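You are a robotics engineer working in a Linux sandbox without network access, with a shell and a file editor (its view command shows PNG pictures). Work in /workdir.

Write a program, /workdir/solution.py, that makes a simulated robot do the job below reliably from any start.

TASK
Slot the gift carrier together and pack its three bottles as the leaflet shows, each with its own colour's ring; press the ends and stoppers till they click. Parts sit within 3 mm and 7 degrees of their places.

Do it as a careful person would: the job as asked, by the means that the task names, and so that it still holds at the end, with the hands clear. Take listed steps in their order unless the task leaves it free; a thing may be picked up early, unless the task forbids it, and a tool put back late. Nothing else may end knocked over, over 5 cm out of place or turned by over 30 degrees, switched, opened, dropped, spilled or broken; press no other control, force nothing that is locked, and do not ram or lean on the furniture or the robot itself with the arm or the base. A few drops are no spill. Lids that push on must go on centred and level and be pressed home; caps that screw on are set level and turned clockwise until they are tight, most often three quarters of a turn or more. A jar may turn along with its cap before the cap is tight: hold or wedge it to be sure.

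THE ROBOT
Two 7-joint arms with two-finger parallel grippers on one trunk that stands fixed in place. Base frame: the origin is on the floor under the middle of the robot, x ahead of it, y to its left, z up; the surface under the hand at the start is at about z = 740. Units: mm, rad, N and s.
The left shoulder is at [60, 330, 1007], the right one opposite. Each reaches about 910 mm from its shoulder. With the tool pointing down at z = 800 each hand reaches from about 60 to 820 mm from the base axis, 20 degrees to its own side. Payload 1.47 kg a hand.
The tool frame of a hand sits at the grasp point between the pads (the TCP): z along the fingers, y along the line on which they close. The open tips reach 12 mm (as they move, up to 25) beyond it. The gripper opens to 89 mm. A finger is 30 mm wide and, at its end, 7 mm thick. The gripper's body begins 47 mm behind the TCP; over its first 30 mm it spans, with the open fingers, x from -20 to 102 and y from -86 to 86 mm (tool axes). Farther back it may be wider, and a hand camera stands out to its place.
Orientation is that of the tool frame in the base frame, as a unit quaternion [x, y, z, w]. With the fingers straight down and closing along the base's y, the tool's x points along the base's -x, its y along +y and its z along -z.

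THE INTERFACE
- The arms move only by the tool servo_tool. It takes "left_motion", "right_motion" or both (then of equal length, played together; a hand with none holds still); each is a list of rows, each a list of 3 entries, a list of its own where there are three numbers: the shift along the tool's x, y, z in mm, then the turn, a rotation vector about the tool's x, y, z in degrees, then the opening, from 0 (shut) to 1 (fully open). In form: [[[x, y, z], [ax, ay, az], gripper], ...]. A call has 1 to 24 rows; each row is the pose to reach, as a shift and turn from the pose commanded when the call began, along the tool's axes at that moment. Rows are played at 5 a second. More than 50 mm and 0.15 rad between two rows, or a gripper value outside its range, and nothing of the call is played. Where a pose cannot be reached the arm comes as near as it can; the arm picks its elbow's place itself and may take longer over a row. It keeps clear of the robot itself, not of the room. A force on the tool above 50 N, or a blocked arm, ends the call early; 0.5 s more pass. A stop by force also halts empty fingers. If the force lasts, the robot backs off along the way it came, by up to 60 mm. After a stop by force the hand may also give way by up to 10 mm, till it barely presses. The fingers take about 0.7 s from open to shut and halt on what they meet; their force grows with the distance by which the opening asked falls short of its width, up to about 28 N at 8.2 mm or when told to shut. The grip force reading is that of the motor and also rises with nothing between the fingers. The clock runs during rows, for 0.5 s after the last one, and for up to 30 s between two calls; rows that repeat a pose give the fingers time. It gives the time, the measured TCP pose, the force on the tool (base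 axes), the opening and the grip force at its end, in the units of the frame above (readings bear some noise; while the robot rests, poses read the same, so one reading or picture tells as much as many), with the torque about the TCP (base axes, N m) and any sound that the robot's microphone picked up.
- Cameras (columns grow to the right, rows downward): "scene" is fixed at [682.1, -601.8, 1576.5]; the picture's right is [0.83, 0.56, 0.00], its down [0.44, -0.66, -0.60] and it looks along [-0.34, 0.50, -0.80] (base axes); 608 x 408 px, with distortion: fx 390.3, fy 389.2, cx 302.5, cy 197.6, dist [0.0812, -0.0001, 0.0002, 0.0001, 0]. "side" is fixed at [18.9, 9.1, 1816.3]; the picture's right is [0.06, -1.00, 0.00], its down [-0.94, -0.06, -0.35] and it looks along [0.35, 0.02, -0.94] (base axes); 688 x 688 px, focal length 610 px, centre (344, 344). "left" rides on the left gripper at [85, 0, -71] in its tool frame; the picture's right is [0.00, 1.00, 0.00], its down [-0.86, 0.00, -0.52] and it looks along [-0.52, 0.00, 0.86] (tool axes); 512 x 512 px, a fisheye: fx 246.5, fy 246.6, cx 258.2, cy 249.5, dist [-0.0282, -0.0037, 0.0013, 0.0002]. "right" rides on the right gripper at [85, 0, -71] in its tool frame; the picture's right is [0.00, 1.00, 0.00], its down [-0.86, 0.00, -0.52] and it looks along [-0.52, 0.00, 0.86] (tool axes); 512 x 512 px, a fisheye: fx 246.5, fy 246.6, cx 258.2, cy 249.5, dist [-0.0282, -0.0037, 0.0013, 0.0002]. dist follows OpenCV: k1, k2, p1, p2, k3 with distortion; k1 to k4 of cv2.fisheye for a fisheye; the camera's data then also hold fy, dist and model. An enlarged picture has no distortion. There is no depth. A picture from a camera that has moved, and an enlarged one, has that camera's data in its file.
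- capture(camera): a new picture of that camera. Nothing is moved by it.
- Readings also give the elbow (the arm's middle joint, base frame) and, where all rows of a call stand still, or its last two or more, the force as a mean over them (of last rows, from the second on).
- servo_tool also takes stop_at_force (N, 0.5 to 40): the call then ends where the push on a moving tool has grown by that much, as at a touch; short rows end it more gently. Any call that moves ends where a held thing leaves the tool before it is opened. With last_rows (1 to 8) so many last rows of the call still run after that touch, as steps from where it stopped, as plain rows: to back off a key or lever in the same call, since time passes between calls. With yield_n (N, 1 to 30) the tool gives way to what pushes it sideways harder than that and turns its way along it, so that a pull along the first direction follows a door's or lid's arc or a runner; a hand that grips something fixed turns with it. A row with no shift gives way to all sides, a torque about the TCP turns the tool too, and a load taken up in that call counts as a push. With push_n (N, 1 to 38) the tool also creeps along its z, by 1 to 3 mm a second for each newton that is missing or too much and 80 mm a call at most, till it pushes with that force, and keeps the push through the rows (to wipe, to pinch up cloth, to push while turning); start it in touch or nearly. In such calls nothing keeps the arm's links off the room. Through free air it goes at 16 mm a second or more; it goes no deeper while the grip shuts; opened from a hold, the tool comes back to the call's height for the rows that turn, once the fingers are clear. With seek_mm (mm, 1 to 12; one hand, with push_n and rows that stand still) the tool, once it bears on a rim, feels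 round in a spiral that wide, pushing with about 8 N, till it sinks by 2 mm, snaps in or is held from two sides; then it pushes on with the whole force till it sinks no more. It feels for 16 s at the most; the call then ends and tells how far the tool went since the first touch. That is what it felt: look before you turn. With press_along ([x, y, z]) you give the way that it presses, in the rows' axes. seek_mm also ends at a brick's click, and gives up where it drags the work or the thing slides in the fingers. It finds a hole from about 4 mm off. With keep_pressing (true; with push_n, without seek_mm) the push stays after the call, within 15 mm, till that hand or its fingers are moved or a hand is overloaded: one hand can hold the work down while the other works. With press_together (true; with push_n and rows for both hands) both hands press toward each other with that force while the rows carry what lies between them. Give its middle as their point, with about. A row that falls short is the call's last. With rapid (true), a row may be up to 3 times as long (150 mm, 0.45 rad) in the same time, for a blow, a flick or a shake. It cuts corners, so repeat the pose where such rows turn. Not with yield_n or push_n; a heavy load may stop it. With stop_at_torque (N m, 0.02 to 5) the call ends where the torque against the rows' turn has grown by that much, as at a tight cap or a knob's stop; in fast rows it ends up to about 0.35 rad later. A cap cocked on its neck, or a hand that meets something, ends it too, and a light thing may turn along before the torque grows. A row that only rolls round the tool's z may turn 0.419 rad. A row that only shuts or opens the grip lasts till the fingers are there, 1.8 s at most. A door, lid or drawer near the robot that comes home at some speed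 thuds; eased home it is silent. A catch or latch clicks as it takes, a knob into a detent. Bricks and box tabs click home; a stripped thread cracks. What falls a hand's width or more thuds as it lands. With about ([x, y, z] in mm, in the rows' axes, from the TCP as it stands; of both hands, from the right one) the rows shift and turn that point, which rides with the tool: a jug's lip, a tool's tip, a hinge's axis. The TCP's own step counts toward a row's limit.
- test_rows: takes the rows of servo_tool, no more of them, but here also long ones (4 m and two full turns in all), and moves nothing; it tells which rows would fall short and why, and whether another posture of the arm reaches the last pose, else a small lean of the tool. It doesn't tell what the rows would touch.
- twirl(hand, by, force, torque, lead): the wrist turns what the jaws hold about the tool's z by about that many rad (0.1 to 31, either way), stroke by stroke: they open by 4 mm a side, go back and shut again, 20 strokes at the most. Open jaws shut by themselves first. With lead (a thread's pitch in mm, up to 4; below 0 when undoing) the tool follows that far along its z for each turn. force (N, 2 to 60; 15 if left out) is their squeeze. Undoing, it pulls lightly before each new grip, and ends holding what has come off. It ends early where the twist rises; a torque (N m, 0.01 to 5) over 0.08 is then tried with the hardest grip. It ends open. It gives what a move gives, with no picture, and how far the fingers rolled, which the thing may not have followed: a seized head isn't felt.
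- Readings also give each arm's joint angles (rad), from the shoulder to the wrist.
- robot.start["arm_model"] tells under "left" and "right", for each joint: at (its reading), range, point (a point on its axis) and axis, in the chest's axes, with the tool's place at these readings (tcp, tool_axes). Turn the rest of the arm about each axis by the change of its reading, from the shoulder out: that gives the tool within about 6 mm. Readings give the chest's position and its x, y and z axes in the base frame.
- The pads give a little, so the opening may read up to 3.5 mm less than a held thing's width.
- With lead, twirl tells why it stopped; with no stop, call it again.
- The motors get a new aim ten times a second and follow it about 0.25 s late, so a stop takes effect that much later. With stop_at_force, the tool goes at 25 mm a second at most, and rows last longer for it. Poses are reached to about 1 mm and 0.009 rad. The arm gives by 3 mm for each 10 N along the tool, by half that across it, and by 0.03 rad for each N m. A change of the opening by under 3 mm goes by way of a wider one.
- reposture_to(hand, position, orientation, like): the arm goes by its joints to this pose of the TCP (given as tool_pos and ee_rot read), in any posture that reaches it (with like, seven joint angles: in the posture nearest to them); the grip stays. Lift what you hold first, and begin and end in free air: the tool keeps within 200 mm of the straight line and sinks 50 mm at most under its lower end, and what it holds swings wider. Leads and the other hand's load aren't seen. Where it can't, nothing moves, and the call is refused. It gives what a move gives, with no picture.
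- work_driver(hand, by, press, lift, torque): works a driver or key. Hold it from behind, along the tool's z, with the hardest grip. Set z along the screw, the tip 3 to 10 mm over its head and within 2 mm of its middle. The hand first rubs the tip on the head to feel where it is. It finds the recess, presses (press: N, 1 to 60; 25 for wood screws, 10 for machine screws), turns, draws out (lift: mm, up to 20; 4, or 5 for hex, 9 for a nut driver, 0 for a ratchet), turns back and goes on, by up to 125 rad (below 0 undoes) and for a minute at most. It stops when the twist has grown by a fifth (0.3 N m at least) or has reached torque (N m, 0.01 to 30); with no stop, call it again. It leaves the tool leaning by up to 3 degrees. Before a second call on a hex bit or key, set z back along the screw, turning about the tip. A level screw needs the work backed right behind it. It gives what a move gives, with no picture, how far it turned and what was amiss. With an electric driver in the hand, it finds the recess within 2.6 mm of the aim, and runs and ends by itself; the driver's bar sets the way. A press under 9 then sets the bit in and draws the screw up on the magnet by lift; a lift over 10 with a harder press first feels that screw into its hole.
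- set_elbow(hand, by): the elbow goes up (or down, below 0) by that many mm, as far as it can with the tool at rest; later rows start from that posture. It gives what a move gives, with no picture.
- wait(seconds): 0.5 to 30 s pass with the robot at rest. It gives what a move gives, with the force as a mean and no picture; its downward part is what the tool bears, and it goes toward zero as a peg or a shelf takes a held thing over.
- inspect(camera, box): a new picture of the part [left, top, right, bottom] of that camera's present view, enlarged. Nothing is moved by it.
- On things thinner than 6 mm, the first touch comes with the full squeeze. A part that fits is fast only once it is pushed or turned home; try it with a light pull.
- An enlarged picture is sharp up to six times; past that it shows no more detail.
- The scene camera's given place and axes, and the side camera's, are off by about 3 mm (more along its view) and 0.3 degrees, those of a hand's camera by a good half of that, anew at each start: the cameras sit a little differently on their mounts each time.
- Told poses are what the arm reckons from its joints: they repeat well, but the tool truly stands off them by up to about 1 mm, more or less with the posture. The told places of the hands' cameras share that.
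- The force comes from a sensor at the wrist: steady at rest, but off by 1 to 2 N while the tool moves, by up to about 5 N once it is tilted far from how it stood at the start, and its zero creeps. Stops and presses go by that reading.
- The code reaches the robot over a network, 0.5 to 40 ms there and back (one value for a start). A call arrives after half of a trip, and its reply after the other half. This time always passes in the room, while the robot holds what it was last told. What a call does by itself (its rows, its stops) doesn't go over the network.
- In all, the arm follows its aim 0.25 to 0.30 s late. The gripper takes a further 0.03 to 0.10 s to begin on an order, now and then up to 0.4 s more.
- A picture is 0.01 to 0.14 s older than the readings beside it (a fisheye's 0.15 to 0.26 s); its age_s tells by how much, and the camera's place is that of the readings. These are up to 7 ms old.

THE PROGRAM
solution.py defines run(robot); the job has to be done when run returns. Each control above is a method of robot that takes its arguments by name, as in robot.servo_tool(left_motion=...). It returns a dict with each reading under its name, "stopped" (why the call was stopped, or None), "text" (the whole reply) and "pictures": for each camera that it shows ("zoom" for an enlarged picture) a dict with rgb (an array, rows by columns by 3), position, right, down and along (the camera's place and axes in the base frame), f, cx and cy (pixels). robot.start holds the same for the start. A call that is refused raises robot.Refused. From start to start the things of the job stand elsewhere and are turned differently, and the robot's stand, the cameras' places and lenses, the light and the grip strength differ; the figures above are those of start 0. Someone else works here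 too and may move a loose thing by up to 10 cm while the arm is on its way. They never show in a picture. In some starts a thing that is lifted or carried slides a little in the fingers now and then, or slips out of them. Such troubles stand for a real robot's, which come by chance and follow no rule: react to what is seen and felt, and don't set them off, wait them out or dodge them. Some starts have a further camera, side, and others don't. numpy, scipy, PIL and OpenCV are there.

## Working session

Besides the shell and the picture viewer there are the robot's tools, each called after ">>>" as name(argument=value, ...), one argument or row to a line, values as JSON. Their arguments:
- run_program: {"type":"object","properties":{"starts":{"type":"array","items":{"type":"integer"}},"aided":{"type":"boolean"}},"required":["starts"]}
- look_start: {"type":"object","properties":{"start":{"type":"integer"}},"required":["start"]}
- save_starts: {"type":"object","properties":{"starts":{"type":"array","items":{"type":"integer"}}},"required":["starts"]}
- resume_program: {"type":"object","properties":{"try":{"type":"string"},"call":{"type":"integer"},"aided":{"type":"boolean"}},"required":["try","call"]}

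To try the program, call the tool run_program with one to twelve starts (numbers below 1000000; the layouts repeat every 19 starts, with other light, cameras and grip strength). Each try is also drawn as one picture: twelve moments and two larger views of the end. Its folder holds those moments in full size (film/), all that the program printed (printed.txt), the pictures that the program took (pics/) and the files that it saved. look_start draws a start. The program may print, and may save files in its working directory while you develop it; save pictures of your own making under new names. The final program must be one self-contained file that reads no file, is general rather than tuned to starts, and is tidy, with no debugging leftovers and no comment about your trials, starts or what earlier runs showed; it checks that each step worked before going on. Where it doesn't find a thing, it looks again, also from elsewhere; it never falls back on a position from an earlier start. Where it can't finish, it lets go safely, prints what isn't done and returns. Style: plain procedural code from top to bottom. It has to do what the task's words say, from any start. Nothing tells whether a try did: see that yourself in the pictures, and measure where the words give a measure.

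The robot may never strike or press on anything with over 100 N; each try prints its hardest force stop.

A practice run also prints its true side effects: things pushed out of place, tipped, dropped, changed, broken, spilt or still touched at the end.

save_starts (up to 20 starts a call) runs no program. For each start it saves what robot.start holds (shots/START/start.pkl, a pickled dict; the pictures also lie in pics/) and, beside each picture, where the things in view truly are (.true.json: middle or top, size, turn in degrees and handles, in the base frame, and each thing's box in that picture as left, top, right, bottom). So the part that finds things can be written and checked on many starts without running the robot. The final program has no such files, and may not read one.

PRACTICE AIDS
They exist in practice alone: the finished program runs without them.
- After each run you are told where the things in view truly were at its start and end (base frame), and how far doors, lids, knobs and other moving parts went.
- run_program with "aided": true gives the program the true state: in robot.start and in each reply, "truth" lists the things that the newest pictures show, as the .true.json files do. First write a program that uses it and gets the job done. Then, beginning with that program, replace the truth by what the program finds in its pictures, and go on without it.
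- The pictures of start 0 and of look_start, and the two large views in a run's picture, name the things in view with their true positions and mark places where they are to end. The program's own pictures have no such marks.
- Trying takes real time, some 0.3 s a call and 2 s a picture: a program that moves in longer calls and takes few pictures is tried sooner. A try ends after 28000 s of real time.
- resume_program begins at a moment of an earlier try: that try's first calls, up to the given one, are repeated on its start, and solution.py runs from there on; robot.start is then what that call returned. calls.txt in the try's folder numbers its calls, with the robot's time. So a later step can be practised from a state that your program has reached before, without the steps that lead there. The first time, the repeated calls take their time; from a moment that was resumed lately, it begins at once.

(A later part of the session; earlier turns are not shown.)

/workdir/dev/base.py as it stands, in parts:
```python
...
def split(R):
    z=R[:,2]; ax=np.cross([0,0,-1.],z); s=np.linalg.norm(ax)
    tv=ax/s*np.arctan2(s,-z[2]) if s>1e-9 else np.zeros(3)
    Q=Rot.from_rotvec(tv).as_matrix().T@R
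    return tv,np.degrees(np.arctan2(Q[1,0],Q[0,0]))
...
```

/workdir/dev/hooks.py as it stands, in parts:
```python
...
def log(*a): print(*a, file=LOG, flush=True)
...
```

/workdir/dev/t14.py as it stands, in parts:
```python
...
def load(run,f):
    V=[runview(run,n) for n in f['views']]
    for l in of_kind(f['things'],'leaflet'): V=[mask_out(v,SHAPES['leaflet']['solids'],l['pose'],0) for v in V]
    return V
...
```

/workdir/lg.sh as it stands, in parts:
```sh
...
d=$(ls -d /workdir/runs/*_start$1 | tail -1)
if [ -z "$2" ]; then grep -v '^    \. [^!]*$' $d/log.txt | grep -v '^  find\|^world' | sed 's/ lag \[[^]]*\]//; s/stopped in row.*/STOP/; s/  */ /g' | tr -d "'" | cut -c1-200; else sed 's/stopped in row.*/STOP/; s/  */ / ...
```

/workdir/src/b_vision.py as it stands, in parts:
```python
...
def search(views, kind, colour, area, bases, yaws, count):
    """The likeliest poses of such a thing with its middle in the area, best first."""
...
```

```bash
cd /workdir && cat > dev/t20.py <<'E'
import pickle, re, glob, sys, numpy as np
exec(open('src/a_shapes.py').read())
np.set_printoptions(suppress=True, precision=1, linewidth=200)
for d in sorted(glob.glob('runs/02[468]_start*')):
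    try: V = pickle.load(open(d + '/views.pkl', 'rb'))
    except Exception: continue
    step = None; vn = None; last = ''
    for l in open(d + '/log.txt'):
        if l.startswith('STEP'): step = l
        m = re.search(r'held v(\d+)', l)
        if m: vn = int(m[1])
        if l.startswith('    .'): last = l
        if 'home?' in l and 'ring' in step and 'yellow' not in step:
            v = V[vn]; fl = [t for t in v['things'] if t['kind'] == 'floor'][0]['pose']
            T = inverse(fl) @ v['tool']; s = np.sign(T[0, 3])
            head = np.degrees(np.arctan2(T[1, 0] * s, T[0, 0] * s))
            print(d[5:], step.split()[1], v['hand'], 'tilt', step.split('tilt')[1].split()[0], 'heading(rel outward) %.0f' % head, 'x %.1f' % abs(T[0, 3]), 'z', re.search(r'\[ *[-\d.]+ +[-\d.]+ +([\d.]+)', last)[1], l.split()[1])
E
python3 dev/t20.py
```

```text
024_start14 red right tilt 14 heading(rel outward) -0 x 63.6 z 896.2 4.3
024_start14 blue right tilt 0 heading(rel outward) 180 x 62.4 z 894.5 5.8
024_start2 red right tilt 14 heading(rel outward) -0 x 63.5 z 895.9 5.0
024_start2 blue right tilt 14 heading(rel outward) 0 x 63.8 z 896.8 5.4
024_start5 red right tilt 14 heading(rel outward) 0 x 63.4 z 896.6 4.8
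024_start5 blue right tilt 14 heading(rel outward) -0 x 64.3 z 896.4 5.4
026_start2 red right tilt 27 heading(rel outward) -0 x 60.2 z 896.9 4.9
026_start2 blue right tilt 0 heading(rel outward) 180 x 62.2 z 893.3 4.4
026_start38 red right tilt 14 heading(rel outward) -0 x 63.7 z 895.6 4.2
026_start38 blue right tilt 14 heading(rel outward) 0 x 64.8 z 896.6 5.0
026_start41 red right tilt 14 heading(rel outward) -0 x 64.6 z 898.1 5.9
026_start41 blue right tilt 0 heading(rel outward) -180 x 61.9 z 894.1 5.2
026_start42 red left tilt 0 heading(rel outward) -180 x 60.8 z 894.3 4.9
026_start42 blue left tilt 14 heading(rel outward) -0 x 64.0 z 895.4 4.3
026_start44 red right tilt 0 heading(rel outward) 0 x 62.7 z 899.7 5.2
026_start44 blue right tilt 14 heading(rel outward) 0 x 64.7 z 896.2 5.0
026_start45 red right tilt 0 heading(rel outward) -0 x 63.3 z 899.7 4.2
026_start45 blue right tilt -14 heading(rel outward) 180 x 62.4 z 897. 4.8
026_start46 red right tilt 14 heading(rel outward) 0 x 63.8 z 895.7 4.7
026_start46 blue right tilt 0 heading(rel outward) 180 x 62.3 z 894.6 5.6
026_start51 red right tilt 14 heading(rel outward) 0 x 64.2 z 896.3 4.8
026_start51 blue right tilt 0 heading(rel outward) -180 x 62.5 z 893.9 4.8
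026_start54 red right tilt 14 heading(rel outward) 0 x 64.2 z 897. 5.5
026_start54 blue left tilt 14 heading(rel outward) -0 x 64.4 z 895.6 4.7
026_start55 red right tilt 14 heading(rel outward) 0 x 64.2 z 896.1 4.6
026_start55 blue right tilt 0 heading(rel outward) -180 x 62.1 z 893.5 4.8
026_start56 red right tilt 14 heading(rel outward) -0 x 63.9 z 895.9 5.0
026_start56 blue right tilt 14 heading(rel outward) -0 x 63.2 z 895.9 4.7
028_start2 red right tilt 14 heading(rel outward) 0 x 63.6 z 896.9 4.8
028_start2 blue right tilt 14 heading(rel outward) 0 x 64.1 z 896.2 5.5
028_start39 red left tilt 14 heading(rel outward) 0 x 64.3 z 897.5 5.6
028_start39 blue right tilt 0 heading(rel outward) 180 x 61.2 z 893.1 4.1
028_start41 red right tilt 14 heading(rel outward) -0 x 64.0 z 896. 5.2
028_start41 blue right tilt 0 heading(rel outward) -180 x 61.7 z 893.6 4.8
028_start45 red right tilt 14 heading(rel outward) -0 x 64.7 z 896.9 5.1
028_start45 blue right tilt -14 heading(rel outward) -180 x 62.3 z 897.3 5.5
028_start46 red right tilt 14 heading(rel outward) -0 x 64.7 z 895.4 4.4
028_start46 blue right tilt 0 heading(rel outward) 180 x 61.9 z 892.8 3.9
028_start48 red right tilt 14 heading(rel outward) 0 x 64.2 z 897. 4.9
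028_start48 blue right tilt 27 heading(rel outward) 0 x 60.9 z 897.1 4.5
028_start49 red right tilt 0 heading(rel outward) -0 x 63.5 z 912.6 23.8
028_start49 red right tilt 0 heading(rel outward) -0 x 63.5 z 912.4 17.9
028_start49 red right tilt 0 heading(rel outward) 0 x 63.4 z 913. 24.5
028_start49 red right tilt 0 heading(rel outward) 0 x 63.8 z 913.1 24.7
028_start49 red right tilt 14 heading(rel outward) 0 x 64.3 z 896. 4.9
028_start49 blue right tilt 0 heading(rel outward) -179 x 61.9 z 893.4 5.0
028_start50 red right tilt 14 heading(rel outward) 0 x 63.7 z 897.1 4.8
028_start50 blue right tilt 14 heading(rel outward) -0 x 64.1 z 896.9 5.4
028_start53 red left tilt 0 heading(rel outward) -0 x 63.2 z 911.8 17.8
028_start53 red left tilt 0 heading(rel outward) 0 x 62.9 z 911.9 23.1
028_start53 red left tilt 0 heading(rel outward) -0 x 62.7 z 912. 23.5
028_start53 red left tilt 0 heading(rel outward) -0 x 64.0 z 913.1 25.3
028_start53 red left tilt 0 heading(rel outward) 0 x 62.9 z 911.8 22.8
028_start53 red left tilt 0 heading(rel outward) -0 x 62.7 z 911.3 16.9
028_start53 red left tilt 0 heading(rel outward) -0 x 62.8 z 912.4 21.9
028_start53 red left tilt 0 heading(rel outward) -0 x 65.3 z 912.4 21.8
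028_start53 red left tilt 0 heading(rel outward) 0 x 62.2 z 909. 20.1
028_start53 red left tilt 0 heading(rel outward) -0 x 62.3 z 893.9 5.0
028_start53 blue right tilt 14 heading(rel outward) 0 x 63.9 z 896.1 4.7
```

```bash
cd /workdir && awk '/^STEP light side/{n++} n>=1 && /^STEP dark divider/{exit} n>=1' runs/028_start45/log.txt | sed 's/stopped in row.*/STOP/; s/  */ /g' | tr -d "'" | cut -c1-170 | tail -48; for s in 49 53; do grep -E 'TRY|WIGG|OUT|STEP' runs/029_start$s/log.txt | sed 's/  */ /g' | cut -c1-120; done
```

```text
 . 555 l n8 force=12 [589.8 26.5 869.2] lag [ 0.6 0.6 0.3 -0.1 0.1 0. ] F [ 0.2 0.1 -0.7] w 5.9 g 23.8
 . 561 l n24 [513.9 239.8 964.3] lag [ 0.2 0.6 -0.2 0.1 -0.1 0.4] F [ 0.6 0.2 -0.6] w 5.9 g 23.6
 . 563 l n8 [470.3 294.8 964.5] lag [-0.3 0.7 -0.4 0. -0.1 0.5] F [ 0.4 0.2 -0.7] w 5.9 g 23.6
 . 565 l n8 [470.2 295.9 831.1] lag [ 0.7 0.4 -0.8 -0. 0. 0.5] F [ 0. 0.1 -0.6] w 5.9 g 23.4
 held v71 side [1.03 0.99 0.96 0.94 0.97] [-0. 0.1 0.1 0. 0. -0. ] err [0.5 0.1 0. ]
 . 567 l n3 [470. 295.7 809.9] lag [ 0.5 0.4 -0.5 -0.1 -0.1 -0.1] F [ 0.4 0.4 -0.7] w 5.9 g 23.5
 . 568 l n2 [469.7 294.5 809.7] lag [-0.4 0.6 -0.2 -0.1 -0. -0. ] F [-0.2 0.3 -0.7] w 5.9 g 23.2
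 . 568 l n2 [469. 295.8 809.7] lag [ 0.1 -0.1 -0.1 -0.1 -0. -0. ] F [ 0.2 0.2 -0.8] w 5.9 g 23.3
 . 570 l n2 [469.9 295.7 809.5] lag [ 0.5 0.3 0.1 -0. -0. -0. ] F [ 0.2 -0.1 -0.3] w 5.9 g 23.5
 . 571 l n6 force=4.0 [470. 295.5 805.6] lag [ 0.2 0.4 -4. -0. -0. -0. ] F [ 0.1 0.1 -0.7] w 5.9 g 23.4 ! STOP
 feel [0. 0.] [ 0.26 -0.5 0.82]
 . 572 l n1 [469.9 295.6 810.2] lag [ 0.1 -0.1 -0.8 0. -0. 0. ] F [ 0.5 0.3 -0.8] w 5.9 g 23.1
 . 573 l n2 [468.6 294.9 809.8] lag [-0.5 -0.4 -0.4 -0.1 -0.1 -0.1] F [ 0.4 0.2 -0.4] w 5.9 g 23.3
 . 574 l n2 [468.8 296.1 809.4] lag [ 0.3 -0.6 0.1 -0.1 -0. -0. ] F [ 0.3 -0.1 -0.7] w 5.9 g 23.2
 . 575 l n5 force=4.0 [469.2 296. 801. ] lag [ 0.2 -0. 0.5 -0.1 -0. -0. ] F [ 0.1 0. -0.3] w 5.9 g 23.3
 feel [0. 0.5] [0.65 0.36 5.42]
 . 578 l n10 force=2.5 [469.5 296. 795. ] lag [ 0.2 0.3 -2.1 -0.1 -0. -0. ] F [ 0.1 0.2 -0.2] w 5.9 g 23.8 ! STOP
 . 579 l n4 [469.2 296. 794.9] lag [-0. -0.3 0.1 0.6 0. -0. ] F [0. 0.2 0.1] w 12.9 g 0.1
 . 580 l n4 [469.1 295.9 835.1] lag [-0.1 -0.3 -0.2 0.3 0. -0. ] F [ 0.2 0.4 -0.2] w 12.9 g 0.1
 see v72 side 1 met 1.00 share 0.97 (472.2,318.5,746.3,82.8) [ 0.4 0.5 0. -0. -0. 0. ] err [0.2 0.6 0.3]
 . 586 l n21 [ 552.5 93.2 1103.8] lag [-0.5 1.7 1.3 0.6 -0. 0.2] F [0.1 0.3 0. ] w 88.9 g 0.1
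 . 589 l n13 [ 340.5 409.2 1130.8] lag [ 0.5 0.8 -0.8 -0.1 -0.1 0.1] F [0.2 0.1 0. ] w 88.9 g 0.0
 elbow left 18 [-68.1, 364.9, 1274.1]
 . 594 r n15 [ 553.2 -85.2 1105.1] lag [ 0.8 0.1 0.6 -0.2 0.1 0.2] F [ 0.1 0.1 -0.2] w 88.9 g 0.1
 CARRIER [0.5 0.5 0.31 0.29 0.2 0.13 0.15] (564.2,5.5,740.2,88.9)
STEP light side [ 0. -31.] left tilt 0 at [-23. 0. 24.] turn 0 open 22.0 drop 0.0 cost 6.0 885
 . 599 r n15 [ 340.3 -450.1 1130. ] lag [ 0.3 0.1 0. 0.2 0. -0.1] F [ 0.3 0.2 -0.2] w 88.9 g 0.1
 . 603 l n15 [469.3 295.8 939.9] lag [-0. -0. 0.1 0.1 0.1 0.3] F [-0.1 -0.1 -0.2] w 21.4 g 0.0
 see v75 side 1 met 1.02 share 0.97 (472.4,318.4,746.5,82.7) [-0.1 -0.2 0.2 0. 0. -0.1] err [0.4 0.4 0.5]
 . 605 l n7 [469. 295.9 836.5] lag [ 0.1 -0.5 0.8 0.1 0.1 0.2] F [ 0.3 -0.1 0. ] w 21.4 g 0.1
 see v76 side 1 met 1.02 share 0.98 (472.4,318.5,746.5,82.7) [ 0.1 -0. 0. -0. -0. 0. ] err [0.4 0.5 0.5]
 . 608 l n7 force=7 [470. 295.7 794.7] lag [0.1 0.5 0.5 0.1 0.1 0.2] F [ 0.1 0.2 -0.3] w 21.4 g 0.0
 . 609 l n4 [469.9 295.7 794.7] lag [0. 0.4 0.5 0.1 0.1 0.2] F [ 0.1 0.3 -0.1] w 5.9 g 23.4
 . 611 l n7 force=20 [469.5 295.5 823.1] lag [-0.2 -0.1 -0. 0.1 0.1 0.2] F [-0.1 0. -1. ] w 5.9 g 23.3
 . 617 l n24 [ 590. 109.3 1027.3] lag [ 0.6 -0.3 0.1 -0.3 -0.1 -0.1] F [ 0.6 0.3 -0.7] w 5.9 g 23.0
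 . 620 l n8 [ 611.5 27.3 1026.7] lag [ 0.2 0.2 0.7 0. -0.1 -0.2] F [ 0.2 0.1 -0.6] w 5.9 g 23.1
 see v78 floor 4 met 0.51 share 1.00 (563.3,5.4,740.1,88.7) [-0.1 1. 0. 0. 0. -0.2] err [0.3 0.4 0.1]
 . 622 l n7 [610.6 27.4 887.8] lag [-0. 0.2 -0. -0.1 -0.2 0. ] F [ 0. 0.3 -0.2] w 5.9 g 23.6
 . 623 l n4 [595.1 27.3 868.6] lag [ 0.4 -0.3 0.2 -0.1 -0.2 0. ] F [ 0.1 -0.1 -0.6] w 5.9 g 23.1
 see v79 floor 4 met 0.41 share 0.93 (563.7,5.5,740.2,88.8) [ 0. -0.4 0.1 0. -0. 0.1] err [0.7 0.5 0.2]
 held v79 side [1.04 0.98 0.9 0.92 0.97] [-0.1 0.1 0. 0. -0. 0. ] err [0.4 0.5 1.4]
 . 624 l n2 [594.9 27.1 864.4] lag [ 0.5 -0. 0.3 -0.1 -0.3 0. ] F [-0.2 0.7 -0.5] w 5.9 g 23.8
 . 626 l n5 force=7.0 [594.9 26.9 856.3] lag [ 0.6 -0. 0.3 -0.1 -0.2 0. ] F [ 0. 0. -0.6] w 5.9 g 23.4
 feel [0. 0.] [ 0.52 -0.06 5.52]
 . 629 l n14 force=11.0 [595.6 27.5 813.1] lag [-0. -0.7 -7.1 -0.1 0.2 -0.1] F [-0.6 0.7 0.5] w 5.9 g 23.7 ! STOP
 home? 1.4 False
 . 631 l n4 [595.6 27.5 813.1] lag [ 0. 0. 0. -0. -0. 0.] F [ 0. 0.2 -0.4] w 12.9 g 0.0
 . 632 l n5 [611.5 26.8 854.1] lag [ 0.3 0.1 -0.1 -0.1 0.1 0.2] F [ 0.3 -0.1 0.1] w 12.9 g 0.1
STEP light end [94.5 0. ] left tilt 0 at [ 0. 0. 174.] turn 0 open 17.0 drop 0.0 cost 7.4 165
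STEP light end [-94.5 0. ] left tilt 0 at [ 0. 0. 174.] turn 0 open 25.0 drop 0.0 cost 4.1 212
STEP side left tilt 0 at [-23. 0. 24.] turn 0 open 22.0 drop 0.0 cost 6.0
TRY (1.2, 0) [0.85 0.58] to_go 25.0 [-0.5 0.5 0.8] [0.02 0.03 0. ]
WIGGLED (1.2, 1.5) 24.3 [-3.4 2.3 7.9] [ 0.19 0.11 -0.01]
OUT [ 0.1 0. -1. ] [ 0. 0.03 -0.01]
TRY (-1.2, 0) [-1.13 0.21] to_go -0.4 [0. 0.2 0.3] [0.08 0.04 0.01]
OUT [ 0.1 -0.2 -0.8] [0.05 0.01 0. ]
TRY (2.0, 0) [ 2.45 -0.26] to_go 24.3 [ 0.3 -0.2 0. ] [0.06 0.06 0. ]
WIGGLED (1.2, 0) 24.3 [-4.5 2.6 10.8] [ 0.16 0.1 -0.01]
OUT [ 0.2 0.1 -0.7] [ 0. 0.03 -0.01]
TRY (-2.0, 0) [-2.09 0.12] to_go -0.7 [-0.2 -0.8 0.5] [ 0.01 -0.03 -0.01]
OUT [-0.1 -0.2 -1. ] [ 0.04 -0.01 -0.01]
TRY (0, 1.7) [-0.29 0.69] to_go 20.6 [-2.2 0.8 -0.5] [0.04 0.01 0.02]
WIGGLED (1.2, 1.5) -1.0 [-3.6 1.6 9.1] [0.25 0.06 0.02]
OUT [ 0.1 0. -0.9] [ 0.02 0.02 -0.01]
TRY (0, 0) [-0.15 -0.57] to_go 4.2 [-0.2 0.8 -2.5] [0.11 0.02 0.02]
WIGGLED (1.2, 1.5) 1.3 [-4.9 3.9 10.1] [0.22 0.14 0.04]
STEP side left tilt 0 at [-23. 0. 24.] turn 0 open 22.0 drop 0.0 cost 6.0
TRY (1.7, 1) [1.7 1.76] to_go -1.5 [0. 0.9 0.4] [-0.04 0.02 0.13]
OUT [ 0. -0.2 -0.8] [0.03 0. 0. ]
TRY (-1.7, -1) [-1.23 -0.92] to_go 17.9 [-0.1 -0.7 -0.7] [0.01 0.01 0.03]
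WIGGLED (2.0, 1.5) 14.9 [-2.7 1. 9.6] [0.22 0.16 0.19]
OUT [ 0.1 -0.1 -0.8] [ 0.01 0.03 -0.01]
TRY (2.6, 0) [ 2.19 -0.87] to_go 21.8 [-0.2 1.1 -1.8] [0.07 0.04 0.03]
WIGGLED (2.0, 1.5) -2.7 [-2.4 0.7 8.7] [0.3 0.08 0.03]
OUT [ 0.4 -0.4 -1. ] [ 0.07 0.05 -0.01]
TRY (0, 0) [-0.51 -0.47] to_go -1.8 [ 0.2 -0.3 -0.1] [0.15 0.06 0.08]
STEP divider left tilt 0 at [ 0. 0. 24.] turn 0 open 22.0 drop 0.0 cost 4.6
TRY (1.5, 0) [ 1.45 -0.34] to_go 0.6 [-0.2 0.1 0. ] [ 0.02 0.1 -0.02]
OUT [ 0.1 -0.1 -0.6] [ 0.01 0.02 -0.01]
TRY (-2.0, 0) [-1.77 -0.16] to_go 0.7 [ 1.1 -0.1 0.5] [0.05 0.07 0. ]
OUT [ 0.5 -0.3 -0.7] [ 0.04 0.07 -0.01]
TRY (0, 1.8) [-0.21 1.69] to_go 0.4 [ 0.4 -1.2 0.5] [-0.02 0.05 0. ]
OUT [ 0.2 -0.3 -0.6] [ 0.05 0.04 -0.02]
TRY (0, 0) [-0.01 0.09] to_go 0.6 [ 0. -0.9 0.8] [-0.02 0.06 0.04]
STEP light end [94.5 0. ] left tilt 0 at [ 0. 0. 174.] turn 0 open 17.0 drop 0.0 cost 7.4 158
STEP light end [-94.5 0. ] left tilt 0 at [ 0. 0. 174.] turn 0 open 25.0 drop 0.0 cost 4.0 207
STEP side left tilt 0 at [-23. 0. 24.] turn 0 open 22.0 drop 0.0 cost 6.2
TRY (1.2, 0) [1.5 0.09] to_go 0.6 [-1.1 -0.1 0.8] [0.03 0.01 0.02]
OUT [ 0. 0.1 -0.9] [0. 0.01 0. ]
TRY (-1.2, 0) [-1.03 -0.25] to_go 0.8 [-0.4 0. 0.3] [ 0.02 -0.09 0. ]
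OUT [-0.3 -0.2 -0.5] [ 0.05 -0.03 0.01]
TRY (2.0, 0) [ 2.32 -0.03] to_go 0.8 [-1.3 0.2 1. ] [0.03 0.06 0. ]
OUT [-0.5 0.4 -0.7] [-0.05 -0.08 0. ]
TRY (-2.0, 0) [-1.65 0.44] to_go 0.6 [-0.4 0.6 1.8] [ 0.03 0.01 -0.05]
OUT [-0.4 0. -0.8] [ 0.01 -0.04 -0.02]
TRY (0, 1.7) [0.08 1.54] to_go 0.8 [-0.8 -0.4 1. ] [-0.04 -0.04 -0.01]
OUT [-0.4 0.2 -1. ] [-0.02 -0.05 -0.01]
TRY (0, 0) [-0.07 -0.64] to_go 0.5 [-1.1 -0.1 1. ] [ 0.05 0.03 -0.03]
STEP side left tilt 0 at [-23. 0. 24.] turn 180 open 22.0 drop 0.0 cost 6.4
TRY (1.7, 1) [2.17 1.26] to_go 0.1 [-0.2 -0.1 -0.1] [ 0.06 -0.08 0.02]
OUT [-0.3 -0.3 -1.1] [ 0.05 -0.03 0. ]
TRY (-1.7, -1) [-1.39 -1.68] to_go -0.1 [-0.6 0.8 0.4] [ 0.02 -0.11 -0.01]
OUT [-0.4 0.1 -0.8] [ 0. -0.07 0. ]
TRY (2.6, 0) [ 2.33 -0.36] to_go 24.5 [-0.5 0.1 -0.6] [0.01 0.02 0.01]
WIGGLED (2.0, 1.5) -0.4 [-0.6 -0.1 7.4] [0.06 0.17 0.03]
OUT [-0.4 0.1 -0.6] [ 0. -0.04 -0.01]
TRY (0, 0) [-0.67 0.67] to_go 0.0 [ 0. -0.1 0.6] [0. 0.02 0.01]
STEP divider left tilt 0 at [ 0. 0. 24.] turn 0 open 22.0 drop 0.0 cost 4.6
TRY (1.5, 0) [ 1.32 -0.03] to_go 1.0 [-0.7 0.6 0.6] [-0.02 -0.07 -0.01]
OUT [-0.7 -0.1 -0.7] [ 0.03 -0.1 0.01]
TRY (-2.0, 0) [-1.94 0.14] to_go 20.8 [-0.2 -0.4 -0.8] [ 0.07 -0.03 -0.01]
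WIGGLED (1.2, 1.5) 0.5 [-3. 0.7 10.1] [0.02 0.05 0.02]
OUT [-0.7 0.2 -0.1] [-0.01 -0.11 0. ]
TRY (0, 1.8) [-0.8 1.45] to_go 0.7 [-1.2 0.1 0.7] [ 0.05 -0.02 0.04]
OUT [-0.3 0.3 -0.7] [-0.02 -0.05 -0.01]
TRY (0, 0) [0.06 0.88] to_go 0.3 [-0.7 0.2 0.3] [ 0.01 -0.07 0. ]
```

```bash
cd /workdir && cat runs/028_start*/printed.txt | head -20; for s in 48; do awk '/^STEP dark bar/{p=1} p' runs/028_start$s/log.txt | grep -v '^    \. [^!]*$' | grep -v STOP | grep -v 'stopped in' | sed 's/  */ /g' | tr -d "'" | cut -c1-150 | head -60; done; for d in runs/02[68]_start*; do echo -n "${d:5} "; awk '/^STEP dark bar/{p=1} /^STEP green/{p=0} p' $d/log.txt | grep -E 'feel' | awk '{gsub(/[\[\]]/," "); printf "%s", ($6>2.8? sprintf("(%.1f,%.1f) ",$4,$5):".")}'; echo; done
```

```text
Not done: bar, peg, peg
Not done: bar, peg, peg
STEP dark bar [0. 0.] left tilt 0 at [117. 0. 2.] turn 180 open 32.0 drop 0 cost 6.3 984
 see v104 bar 1 met 1.00 share 0.87 (267.1,70.8,740.6,87.9,L0.5) [-0.2 -0.2 -0.1 -0. -0. -0. ] err [ 0.1 -0.2 0.6]
 see v105 bar 1 met 0.97 share 0.83 (267.0,70.8,741.0,87.8,L0.5) [-0. 0.1 0.4 -0. 0.1 -0.1] err [ 0. -0.2 1. ]
 see v107 floor 16 met 0.89 share 0.99 (414.0,69.4,740.0,2.9) [-0.4 -0.3 -0. -0. -0. -0.1] err [1. 0.4 0. ]
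 held v107 bar [1.04 0.96 0.67 0.93 0.97] [-0.2 0.1 -0. -0. 0.1 -0.1] err [-0.6 -0.2 0.4]
 feel [0. 0.] [ 0.27 0.37 -0.76]
 feel [ 0. -0.5] [-1.21 1.59 -0.81]
 feel [ 0. -0.5] [ 1.27 -1.72 -0.68]
 feel [ 0. -0.5] [-1.61 -1.5 -0.38]
 feel [ 0. -0.5] [ 0.8 -1.01 -0.57]
 feel [-0.25 -0.25] [ 0.4 -1.86 -0.64]
 feel [-0.25 -0.25] [-1.35 -0.13 -0.67]
 feel [0.5 0. ] [ 0.48 0.13 -0.39]
 feel [0.75 1.25] [ 1.15 1.6 -0.63]
 feel [ 0.5 -0.5] [-0.18 -0.18 -0.51]
 feel [0. 2.75] [ 0.75 2.23 -0.6 ]
 feel [-0.25 1. ] [ 0.55 1. -0.8 ]
 feel [-0.25 -3. ] [ 1.03 -3.13 -0.45]
 feel [-0.5 3.25] [ 0.64 3.1 -0.76]
 see v108 floor 16 met 0.92 share 1.00 (413.7,68.8,740.0,2.7) [-0.3 -0.6 0. -0. -0. -0.1] err [-0.3 -0.2 0. ]
 held v108 bar [0.97 0.99 0.71 0.96 0.97] [ 0.2 0. -1. -0. 3.6 -0. ] err [-1.6 -0.1 0.8] tilt 4
 feel [0. 0.] [-1.11 -0.7 -1.44]
 feel [0. 0.25] [-0.42 -0.43 5.1 ]
 feel [0. 0.] [ 0.82 -1.46 0.89]
 feel [0. 0.] [ 0.7 -1.3 -3.05]
 . 856 l n15 force=3 [ 62.3 51.7 770.7] lag [-0. -0.2 -2.8 0.3 -0.1 -0. ] F [-0.6 0.1 -0.7] w 16.0 g 28.2 ! left hand out of reach, approached as far 
END 1172.8964891433716
026_start2 (0.4,1.0) (0.3,1.1) 
026_start38 (0.1,-0.5) .(0.8,-0.3) 
026_start39 
026_start41 (0.1,0.8) (0.2,0.0) 
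026_start42 (-0.0,0.5) (0.5,-0.1) 
026_start44 (0.6,1.6) (0.6,-0.1) 
026_start45 (0.6,-0.3) (1.2,0.2) 
026_start46 (0.5,-0.0) (-0.1,-0.2) 
026_start51 (-0.4,-0.8) (-0.7,0.0) 
026_start54 (0.3,0.8) (-0.5,0.5) 
026_start55 .(-0.4,-0.2) ..(-0.5,0.3) 
026_start56 (0.6,0.1) (-0.2,-0.0) 
028_start2 (-0.2,0.4) .(0.2,0.3) 
028_start39 (-1.0,-0.1) (0.6,-0.1) 
028_start41 (0.2,-0.4) (-0.1,0.2) 
028_start45 
028_start46 (-0.5,-1.8) ............................(-0.0,0.2) (0.8,0.1) (-0.3,-0.1) 
028_start48 ...............(-0.4,-0.4) ..
028_start49 (-0.6,0.9) (-0.1,-0.3) 
028_start50 (-0.3,1.0) (-0.2,0.5) 
028_start53 .(0.2,-1.3) (-0.1,-0.1) 
```

```bash
cd /workdir && awk '/^STEP dark bar/{p=1} p' runs/028_start48/log.txt | sed 's/stopped in row.*/STOP/; s/  */ /g' | tr -d "'" | cut -c1-130 | sed -n '14,42p;112,150p'; awk '/^STEP dark bar/{p=1} /^STEP green/{p=0} p' runs/028_start53/log.txt | sed 's/stopped in row.*/STOP/; s/  */ /g' | tr -d "'" | cut -c1-130 | sed -n '1p;14,32p'
```

```text
 . 727 l n4 [ 62.5 52.1 958.1] lag [ 0.3 0.2 0.4 -0.1 -0.1 0. ] F [-0.5 0. -0.9] w 16.0 g 27.6
 . 728 l n3 [ 74.9 53.1 957.8] lag [-0.1 0.6 0.7 -0.1 -0.1 0. ] F [-0.5 0. -0.9] w 16.0 g 27.7
 . 729 l n2 [ 74.8 53. 957.9] lag [ 0. 0.4 0.4 -0.1 0. -0.1] F [-0.5 0. -0.8] w 16.0 g 28.3
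 . 730 l n5 force=3.0 [ 77. 52.9 958.5] lag [ 5.8 0. -0.3 -0.1 0. 0. ] F [-1.5 0.1 -0.9] w 16.0 g 27.5 ! STOP
 feel [0. 0.] [ 0.27 0.37 -0.76]
 . 731 l n1 [ 74.9 53. 958.3] lag [-0.1 0.2 0.2 -0. 0. -0.1] F [-0.4 0.1 -1.1] w 16.0 g 28.3
 . 732 l n2 [ 75.4 52.1 958.1] lag [-0.6 -0.4 0.4 -0.1 -0.2 0. ] F [-0.5 0. -0.9] w 16.0 g 27.9
 . 733 l n2 [ 75.4 52.2 958.1] lag [-0.4 -0.2 0.3 -0.1 -0.3 0.2] F [-0.5 0. -0.9] w 16.0 g 27.7
 . 734 l n2 [ 75.4 52.3 957.9] lag [-0.3 -0. 0.4 0.2 0.4 0.2] F [-0.5 0. -0.9] w 16.0 g 28.1
 . 735 l n2 [ 74.6 52.2 958.8] lag [ 0.6 -0.1 -0.6 0.3 -0.1 -0.1] F [-0.6 0.1 -1. ] w 16.0 g 28.1
 . 736 l n5 force=3.0 [ 76.9 52.6 958.8] lag [ 6.1 0.2 -0.5 0.2 0. -0.1] F [-1.7 0.1 -0.8] w 16.0 g 27.7 ! STOP
 feel [ 0. -0.5] [-1.21 1.59 -0.81]
 . 737 l n1 [ 74.8 51.9 958.5] lag [-0.1 -0.6 0.3 0. -0.1 0. ] F [-0.4 0.1 -0.9] w 16.0 g 28.1
 . 738 l n2 [ 74.6 52.7 958.8] lag [ 0.2 0.2 -0.3 -0.1 0.1 0.2] F [-0.4 0.1 -0.8] w 16.0 g 27.9
 . 739 l n6 force=3.0 [ 77.3 51.9 958.3] lag [ 5.5 -0.8 0.3 -0.1 0.2 0.1] F [-1.6 0.1 -0.9] w 16.0 g 27.7 ! STOP
 feel [ 0. -0.5] [ 1.27 -1.72 -0.68]
 . 740 l n1 [ 74.9 52.5 958. ] lag [ 0.1 0.7 0.3 0. -0.1 -0. ] F [-0.5 0.1 -1. ] w 16.0 g 27.6
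 . 741 l n2 [ 75. 52.4 958.1] lag [-0.2 -0.1 0.4 -0.1 0.1 0.2] F [-0.4 0.2 -1. ] w 16.0 g 28.0
 . 742 l n2 [ 74.9 52.5 957.9] lag [-0. 0. 0.5 0.3 -0.1 -0.2] F [-0.4 0.1 -0.9] w 16.0 g 28.0
 . 743 l n2 [ 75. 52.4 959.4] lag [-0.1 -0.1 -1.1 0.2 -0.3 0. ] F [-0.3 0. -1. ] w 16.0 g 28.2
 . 744 l n2 [ 74.7 53.1 958.9] lag [ 0.2 0.7 -0.3 -0.2 -0. -0.2] F [-0.5 -0.1 -1. ] w 16.0 g 27.7
 . 745 l n5 force=3.0 [ 77.6 52.9 959. ] lag [ 5.2 0.2 -0.3 -0.2 -0. -0.2] F [-1.4 0. -0.9] w 16.0 g 27.9 ! STOP
 feel [ 0. -0.5] [-1.61 -1.5 -0.38]
 . 746 l n1 [ 75.1 53.2 959.1] lag [-0.1 0.4 -0.1 0. -0. -0. ] F [-0.4 0.2 -0.9] w 16.0 g 27.9
 . 747 l n2 [ 74.9 53. 958.6] lag [-0.1 0.5 -0.1 0.2 -0.2 0.2] F [-0.5 0.2 -0.8] w 16.0 g 28.0
 . 748 l n2 [ 74.9 52.9 958.6] lag [-0.1 0.3 -0.1 0.2 -0.4 0.2] F [-0.5 0. -0.8] w 16.0 g 28.1
 . 749 l n2 [ 75.1 53. 958.2] lag [-0.3 0.3 0.4 0.3 0.2 0.1] F [-0.5 0.2 -0.9] w 16.0 g 28.0
 . 750 l n2 [ 75. 52.9 958.2] lag [-0.1 0.1 0.2 0. 0.2 0.1] F [-0.3 0.2 -0.9] w 16.0 g 27.6
 . 751 l n5 force=3.0 [ 77.3 52.5 958.1] lag [ 5.7 -0.4 0.3 0. 0.2 0.1] F [-1.3 0.1 -0.7] w 16.0 g 27.9 ! STOP
 . 812 l n2 [ 73.8 51.7 957.6] lag [ 0.4 -0.8 -0.2 -0. -0.1 0.3] F [-0.3 0.2 -0.8] w 16.0 g 27.8
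 . 813 l n2 [ 73.8 51.7 957.5] lag [ 0.3 -0.6 -0.1 0. -0.2 0.3] F [-0.3 0.3 -0.7] w 16.0 g 27.9
 . 814 l n2 [ 73.8 51.7 957.5] lag [ 0.2 -0.4 -0. 0. -0.2 0.2] F [-0.2 0.3 -0.8] w 16.0 g 28.0
 . 815 l n5 force=3.0 [ 82.3 52.8 957.7] lag [-0.4 0.4 -0.2 0.1 0.1 0.2] F [-0.7 0.1 -0.3] w 16.0 g 27.7
 feel [0. 0.25] [-0.42 -0.43 5.1 ]
 . 821 l n24 force=4 [201.4 58.8 957.3] lag [-0.1 0.4 0.4 0. 0. -0. ] F [-1. 0.1 0.3] w 16.0 g 27.8
 . 824 l n13 force=4 [261.2 61.8 957.7] lag [-0.3 0.5 0.1 -0. -0.1 -0.1] F [-2. 0. 2.1] w 16.0 g 27.7
 . 825 l n2 [263.2 61.9 957.7] lag [-0.3 0.5 0.1 -0. 0. -0.1] F [-2.1 0.3 2.4] w 16.0 g 28.4
 . 826 l n2 [263.1 62.4 957.6] lag [-0.1 0.6 0.2 0.1 -0.1 -0.3] F [-0.3 -1.2 1.9] w 16.0 g 28.2
 . 827 l n2 [263.2 62.8 957.9] lag [-0.2 0.5 -0.1 0.2 0.1 -0. ] F [-1.1 0. 2.2] w 16.0 g 28.0
 . 828 l n2 [263.2 62.8 957.9] lag [-0.2 0.6 -0.2 0.1 0.2 0.2] F [-0.9 0. 2. ] w 16.0 g 27.8
 . 829 l n5 force=3.0 [266.9 62.8 957.8] lag [ 4.1 0.3 -0.3 0.1 0.4 0.1] F [0.1 0.3 0.3] w 16.0 g 27.5 ! STOP
 feel [0. 0.] [ 0.82 -1.46 0.89]
 . 830 l n1 [263. 62.7 957.4] lag [ 0. 0.1 0.4 -0.1 -0.7 0.1] F [0. 0.3 1.3] w 16.0 g 28.0
 . 831 l n2 [262.3 60.9 957.7] lag [ 0.7 -0.5 0.1 -0.1 -0.2 -0.2] F [-0.2 0.2 -0.2] w 16.0 g 27.9
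 . 832 l n2 [262.4 60.8 957.8] lag [ 0.5 -0.6 0.2 -0.1 -0.4 -0.3] F [-0.4 0.4 -0.3] w 16.0 g 27.3
 . 833 l n2 [262.5 60.9 958.1] lag [ 0.4 -0.5 0.2 0. -0.2 -0.4] F [-0.3 0.6 0.4] w 16.0 g 28.4
 . 834 l n2 [262.1 61.9 958.1] lag [ 0.6 0.5 -0.1 -0.3 0.2 0.2] F [-0.4 0. 0. ] w 16.0 g 27.8
 . 835 l n5 force=3.0 [263. 61.5 957.9] lag [ 7.5 -0.1 -0.3 -0.2 0.1 0. ] F [-0.3 0.2 -0.1] w 16.0 g 28.5 ! STOP
 feel [0. 0.] [ 0.7 -1.3 -3.05]
 . 836 l n1 [263. 61.4 957.9] lag [ 0.1 -0.1 -0. 0. 0. -0. ] F [-0.3 0.2 -0.2] w 16.0 g 27.8
 . 841 l n24 force=6 [145.5 56.1 957.2] lag [ 0.1 0.2 0.6 -0.1 -0.1 0. ] F [-0.5 0.2 -0.5] w 16.0 g 27.7
 . 845 l n18 force=6 [ 62.4 52.2 957.4] lag [ 0. 0.3 0.4 -0. 0. -0. ] F [-0.4 0.1 -0.9] w 16.0 g 27.7
 . 852 l n24 force=3 [ 62.5 51.8 837.3] lag [-0. -0.1 0.6 0.3 -0.1 -0. ] F [-0.5 0.2 -0.6] w 16.0 g 28.2
 . 856 l n15 force=3 [ 62.3 51.7 770.7] lag [-0. -0.2 -2.8 0.3 -0.1 -0. ] F [-0.6 0.1 -0.7] w 16.0 g 28.2 ! left hand out of reach
 . 857 l n4 [ 62.4 51.8 770.6] lag [-0.1 -0.1 -2.6 0.3 -0.1 -0. ] F [-0.6 0.2 -0.3] w 23.2 g 0.1
 . 858 l n3 [ 62.5 51.3 798.3] lag [-0.1 -0.6 -1.7 0.3 -0.1 -0. ] F [-0.6 0.2 -0.9] w 23.2 g 0.0
 . 864 l n24 [ 350. 291.4 1054.7] lag [-0.2 -0.2 -1.7 -0.2 0.1 0. ] F [-1.1 0.5 -1. ] w 23.2 g 0.1
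 . 866 l n8 [ 339.6 430.2 1131.6] lag [-0.4 -0.2 -1.6 0.1 0. -0.1] F [-0.7 0.1 -0.6] w 23.2 g 0.0
END 1172.8964891433716
STEP dark bar [0. 0.] left tilt 0 at [-117. 0. 2.] turn 0 open 32.0 drop 0 cost 7.6 1140
 elbow left 40 [26.0, 542.0, 1213.2]
 . 903 l n4 [ 40. 117.9 959.2] lag [ 0.4 0.4 -0.2 0.3 0.1 -0.1] F [ 0. 0.4 -0.6] w 16.0 g 28.4
 . 904 l n2 [ 52. 119.1 959.1] lag [ 0.4 -0.1 -0.1 -0.3 -0.2 -0.1] F [0.3 0.4 0. ] w 16.0 g 27.6
 . 904 l n2 [ 51.9 119.1 959.1] lag [ 0.2 -0.1 -0.1 -0.2 -0.3 -0.1] F [0.1 0.2 0.4] w 16.0 g 28.3
 . 905 l n2 [ 51.8 119. 959. ] lag [ 0.1 0. 0. 0.2 0.2 -0.1] F [-0.2 0.2 -0.5] w 16.0 g 27.8
 . 906 l n2 [ 51.9 119.1 958.9] lag [ 0.2 -0.1 0.2 -0.2 -0. 0.3] F [-0.1 0.7 -0.3] w 16.0 g 27.7
 . 908 l n6 force=3.0 [ 54.8 119.1 958.5] lag [-5. 0.1 0.5 -0.1 -0.1 0.3] F [-1.2 -0.2 -0.3] w 16.0 g 28.0 ! STOP
 feel [0. 0.] [-2.31 -1.69 0.11]
 . 908 l n1 [ 51.8 118.9 959.4] lag [ 0.1 0. -0.9 -0. 0.1 -0.1] F [ 0.3 0. -0.3] w 16.0 g 27.8
 . 910 l n2 [ 51.6 118.8 959.3] lag [ 0. 0.2 -0.3 0.1 0.4 -0.1] F [ 0.3 0.3 -0.6] w 16.0 g 27.6
 . 910 l n2 [ 51.7 118.8 959.2] lag [ 0.1 0.2 -0.1 0.2 0.2 -0.1] F [-0.1 0.2 -0.5] w 16.0 g 28.0
 . 911 l n2 [ 51.7 118.8 959.2] lag [ 0.1 0.1 -0.1 0.1 0. -0.1] F [ 0.2 0.1 -0.4] w 16.0 g 27.6
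 . 912 l n2 [ 51.7 118.8 959.2] lag [ 0.1 0.1 -0.1 0.1 -0.1 -0.1] F [ 0. -0.1 -0.3] w 16.0 g 27.5
 . 914 l n5 force=3.0 [ 59.9 119.4 958.8] lag [ 0.3 -0. 0.4 0.1 -0.2 -0.1] F [0. 0.4 0. ] w 16.0 g 27.9
 feel [0. 0.] [ 0.23 -1.34 5.23]
 . 919 l n24 force=4 [178.8 127. 958.8] lag [ 0.1 -0.2 0. 0. -0.1 -0. ] F [-0.3 0.7 -0.3] w 16.0 g 28.1
 . 922 l n13 force=4 [238.2 131.4 958.7] lag [ 0. -0.9 -0.1 -0.1 -0.1 -0.1] F [-0.2 -2.1 -0.4] w 16.0 g 28.1
 . 923 l n2 [240.2 131. 958.4] lag [ 0. -0.4 0.2 -0.1 -0.1 -0.1] F [-0.5 -1.7 -0.2] w 16.0 g 27.5
 . 924 l n2 [240.2 131.3 958.6] lag [ 0.1 -0.3 -0.2 0. 0. 0. ] F [ 0.1 -1.7 -1.2] w 16.0 g 27.9
```

```bash
cd /workdir && sed -n 60,187p src/c_find.py; awk '/^STEP dark bar/{p=1} p' runs/028_start46/log.txt | grep -v '^    \. [^!]*$' | grep -v 'stopped in' | sed 's/  */ /g' | tr -d "'" | cut -c1-190 | head -12; grep 'find.*bar' runs/028_start46/log.txt | cut -c1-250
```

```text
        leaflet = new_thing("leaflet", "paper", pose @ shift(-20) @ LEAFLET_LEAN)
        if score + measure([leaflet], views, [], (6, 6, 2, 0.5, 1, 2)) > 1.1:
            return [leaflet]
    return []


def find_trays(views, area, things):
    """Both trays, and the plates that stand in the holders of one of them."""
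    places = search(views, "parts tray", "grey", area, [TABLE], np.arange(-30, 31, 2), 12)
    trials = []
    for score, pose in places:
        group = [new_thing("parts tray", "grey", pose)]
        group += [new_thing(kind, colour, pose @ standing(x, y, 6, yaw)) for kind, colour, x, y, yaw in KIT]
        if score > 0.55 and all(np.abs(pose - trial[1][0]["pose"])[:2, 3].max() > 12 for trial in trials):
            trials.append((measure(group, views, things + group, (8, 8, 0.5, 0.1, 0.1, 2)), group))
    found = []
    if trials and max(trial[0] for trial in trials) > 0.3:
        group = max(trials, key=lambda trial: trial[0])[1]
        found = group[:1] + [plate_ for plate_ in group[1:]
                             if measure([plate_], views, things + group, (1, 1, 0.5, 0.2, 0.2, 0.5)) > 0.3]
    for score, pose in places:
        if score > 0.6 and all(np.abs(pose - tray_["pose"])[:2, 3].max() > 230 for tray_ in found[:1]):
            found.append(new_thing("bottle tray", "grey", pose))
            measure(found[-1:], views, things + found, (5, 3, 0.5, 0.1, 0.1, 1))
            break
    return found


def overlaps(thing, other):
    points = carry(thing["pose"], SHAPES[thing["kind"]]["edges"][:, :3])
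    points = carry(inverse(other["pose"]), points + 0.3 * (middle_of(thing)[0] - points))
    solids = SHAPES[other["kind"]]["solids"]
    offsets = np.abs(points[:, None] - solids[:, :3])
    offsets[..., 0] = np.where(solids[:, 6] > 0, np.hypot(offsets[..., 0], offsets[..., 1]), offsets[..., 0])
    return (offsets < solids[:, 3:6]).all(2).any(1).mean() > 0.25


def plainness(thing, views, things, spread, frame=None):
    return 2 * measure([thing], views, things, spread, frame) + colour_share(thing, views, things)


def standing_guesses(views, kind, colour, area, things, count):
    yaws = [0] if kind in ROUND else np.arange(0, 180, {"floor": 3, "end": 6, "divider": 5}.get(kind, 2))
    bases = {"bar": [TABLE + 2, TABLE + 14], "floor": [TABLE]}.get(kind, [TABLE + 3])
    for score, pose in search(views, kind, colour, area, bases, yaws, count + (2 if kind in ROUND else 6)):
        thing = new_thing(kind, colour, pose)
        if kind == "bar":
            spread = (3, 3, 5, 1, 1.5, 1.5)
        else:
            stand_on_ground(thing, things)
            spread = (3, 3, 1.5, 0.1, 0.1, 0.1 if kind in ROUND else 2)
        yield score + plainness(thing, views, things, spread), thing


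def fallen_guesses(views, kind, colour, area, things, count):
    yaws = np.arange(0, 180, 10 if kind in ROUND else 3)
    spread = (3, 3, 4, 4, 0.1, 8) if kind in ROUND else (3, 3, 5, 1, 1.5, 1.5)
    for score, pose in search(views, "fallen " + kind, colour, area, [TABLE + 2, TABLE + 14], yaws, count + 5):
        for frame in (pose, pose @ turn(z=180)):
            thing = new_thing(kind, colour, frame @ LIES[kind])
            yield score + plainness(thing, views, things, spread, frame) - 0.35, thing


def tumbled_fit(views, kind, colour, things, pose):
    """Measures such a thing from the pose; a fallen one comes back with its y axis up."""
    thing = new_thing(kind, colour, pose)
    for size in (5.0, 4.0, 2.0):
        score = plainness(thing, views, things, size * ASKEW, shift(*middle_of(thing)[0]))
    if fallen(thing):
        spin = -np.degrees(np.arctan2(*thing["pose"][2, :2]))
        thing["pose"] = thing["pose"] @ turn(z=spin if kind in ROUND else 180 * round(spin / 180))
    return score + 0.5, thing


def tumbled_guesses(views, kind, colour, area, things):
    shape, centre, rng = SHAPES[kind], middle_of(new_thing(kind, colour, np.eye(4)))[0], np.random.default_rng(0)
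    cloud = surface_points(shape["solids"] - [0, 0, 0, 2, 2, 2, 0], 8.0)
    cloud = (shape["patches"] * [0.85, 0.85, 1] if kind in ROUND else cloud) - centre
    starts = []
    for pose in search_any_way(views, cloud, colour, area, without_trays(things)):
        if len(starts) < 8 and all(np.abs((pose - other)[:3, 2:] * [40, 1]).sum() > 10 for other in starts):
            starts.append(pose)
    fits = [tumbled_fit(views, kind, colour, things, pose @ shift(*-centre)) for pose in starts]
    for hop in range(18):
        pose = max(fits, key=lambda fit: fit[0])[1]["pose"] @ shift(*centre)
        if hop % 7 == 4:
            pose = pose @ turn(x=90 if kind == "bar" else 180)
        else:
            pose = shift(z=rng.normal() * 9) @ pose @ turn(*rng.normal(size=3) * 4)
        fits.append(tumbled_fit(views, kind, colour, things, pose @ shift(*-centre)))
    score, thing = max(fits, key=lambda fit: fit[0])
    if kind == "bar" and thing["pose"][2, 2] < -0.7:
        thing["pose"] = thing["pose"] @ shift(z=12) @ turn(x=180)
    yield score, thing


def find_kind(views, kind, colour, area, things, count, lost):
    """Up to that many things of the kind that are not yet among the things, the plainest first."""
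    trials, found = list(standing_guesses(views, kind, colour, area, things, count)), []
    if kind == "bar" or lost and kind in ("stopper", "peg"):
        trials += fallen_guesses(views, kind, colour, area, things, count)
    if lost and kind in ("end", "side", "divider", "bar", "bottle"):
        trials += tumbled_guesses(views, kind, colour, area, things)
    for score, thing in sorted(trials, key=lambda trial: -trial[0]):
        settle(thing, things)
        if score > LEAST_SCORE[kind] and not any(overlaps(thing, other) for other in without_trays(things) + found):
            found.append(thing)
    log('  find', colour, kind, [f'{s:.2f}{"F" * int(fallen(t))}' for s, t in sorted(trials, key=lambda t: -t[0])[:count + 3]], [at(t) for t in found[:count]])  #dev
    return found[:count]


def missing_from(things):
    return [(kind, colour, count - len(of_kind(things, kind, colour))) for kind, colour, count in WANTED
            if len(of_kind(things, kind, colour)) < count]


def find_things(views, table, things, only=None, lost=False):
    """Adds to the things what they lack and the views show; lost ones may lie any way."""
    area = table + [4, -80, 10, -10]
    if not of_kind(things, "leaflet"):
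        things += find_leaflet(views, area)
    for leaflet in of_kind(things, "leaflet"):
        views = [mask_out(view, SHAPES["leaflet"]["solids"], leaflet["pose"], 0) for view in views]
    if not only and not of_kind(things, "parts tray") + of_kind(things, "bottle tray"):
        things += find_trays(views, area, things)
    for kind, colour, count in missing_from(things):
        if only in (None, kind):
            things += find_kind(views, kind, colour, area, things, count, lost)
STEP dark bar [0. 0.] left tilt 0 at [117. 0. 2.] turn 0 open 32.0 drop 0 cost 6.1 871
 see v97 bar 1 met 0.66 share 0.63 (335.0,369.3,742.2,87.3,L0.6) [ 0.2 -5.1 -0.2 0. 0. -0.1] err [1. 0.3 0.2] tilt 90
 see v98 bar 1 met 0.67 share 0.62 (335.1,369.3,741.7,87.4,L0.6) [ 0. -0.1 -0.5 0. 0. 0. ] err [ 1.1 0.3 -0.3] tilt 90
 find dark bar [3.26F, 3.22F, 3.18F, 2.78] [(338.0,369.8,749.3,-93.2,L79.7)]
FOUND bar [(338.0,369.8,749.3,-93.2,L79.7)err [-2.9 0.1 2.4] tilt 90] truth [([335.0, 370.0, 748.0], -93.0, 90)]
STEP dark bar [0. 0.] right tilt 14 at [124. 0. 5.] turn 0 open 32.0 drop 0 cost 15.1 HELPER left tilt 0 at [-100. -2. 6.] turn 0 open 28.0 drop None cost 6.4 shown [ 390. 0. 1025.] 906
 see v101 bar 1 met 0.98 share 0.59 (339.6,369.0,747.7,-93.1,L81.5) [ 0.8 -1.3 -1.9 1.8 -0. 0.9] err [-1.3 -0.7 0.6] tilt 90
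 see v102 bar 1 met 0.98 share 0.80 (339.7,369.1,747.3,-93.1,L82.0) [-0.1 -0.3 -0.1 0.5 -0. 0.1] err [-1.2 -0.6 0.2] tilt 90
 see v104 bar 1 met 0.99 share 1.00 (489.9,-22.2,1020.3,0.0,L0.6) [-0.6 -0.2 0.3 -0. -0.6 0.2] err [-0.1 -0.2 0.3] tilt 1
 see v105 bar 1 met 1.00 share 1.00 (489.9,-22.2,1020.4,0.0,L0.6) [-0. -0. 0.1 -0.1 0. 0. ] err [-0.1 0.8 0.4] tilt 1
 see v106 floor 16 met 0.73 share 1.00 (537.7,32.7,740.0,7.4) [ 0.8 0. -0.1 0. -0. -0. ] err [-0.3 -0.3 -0. ]
 held v106 bar [1. 0.94 0.5 0.93 0.9 ] [ 0. -0.1 0.2 -0. 0. 0.1] err [-0.7 -0. -0.1] tilt 1
  find dark bar ['2.74', '2.69F', '2.50F', '2.05F'] ['(333.2,369.8,743.8,87.3,L1.4)']
  find dark bar ['2.62', '2.57F', '2.39F', '2.17F'] ['(329.9,369.4,742.5,87.4,L0.6)']
  find dark bar ['3.26F', '3.22F', '3.18F', '2.78'] ['(338.0,369.8,749.3,-93.2,L79.7)']
```

```bash
cd /workdir && python3 - <<'E'
import glob,re,collections,numpy as np
W=collections.defaultdict(list)
for d in glob.glob('runs/02[468]_start*'):
    k=None
    for l in open(d+'/log.txt'):
        if l.startswith('STEP'): k=l.split()[2]
        if l.startswith('ASIDE'): k=l.split()[1]
        m=re.search(r' w ([\d.]+) g ([\d.]+)',l)
        if m and k and float(m[2])>15 and float(m[1])>1: W[k].append(float(m[1]))
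for k,v in W.items(): print(k,np.percentile(v,[0,.5,5,50,95,99.5,100]))
E
```

```text
bar [11.9 11.9 15.8 16.  16.1 16.1 16.1]
bottle [24.8 24.8 25.1 25.6 26.1 26.1 26.1]
end [8.7   8.7   8.7   8.8   9.205 9.4   9.4  ]
side [5.9 5.9 5.9 5.9 6.1 6.1 6.1]
divider [5.9 5.9 5.9 5.9 6.1 6.1 6.1]
ring [44.3 44.3 44.5 45.5 46.  46.1 46.1]
stopper [27.5 27.5 27.5 27.7 28.1 28.2 28.2]
peg [12.7 12.7 12.7 12.8 12.9 13.2 13.2]
```

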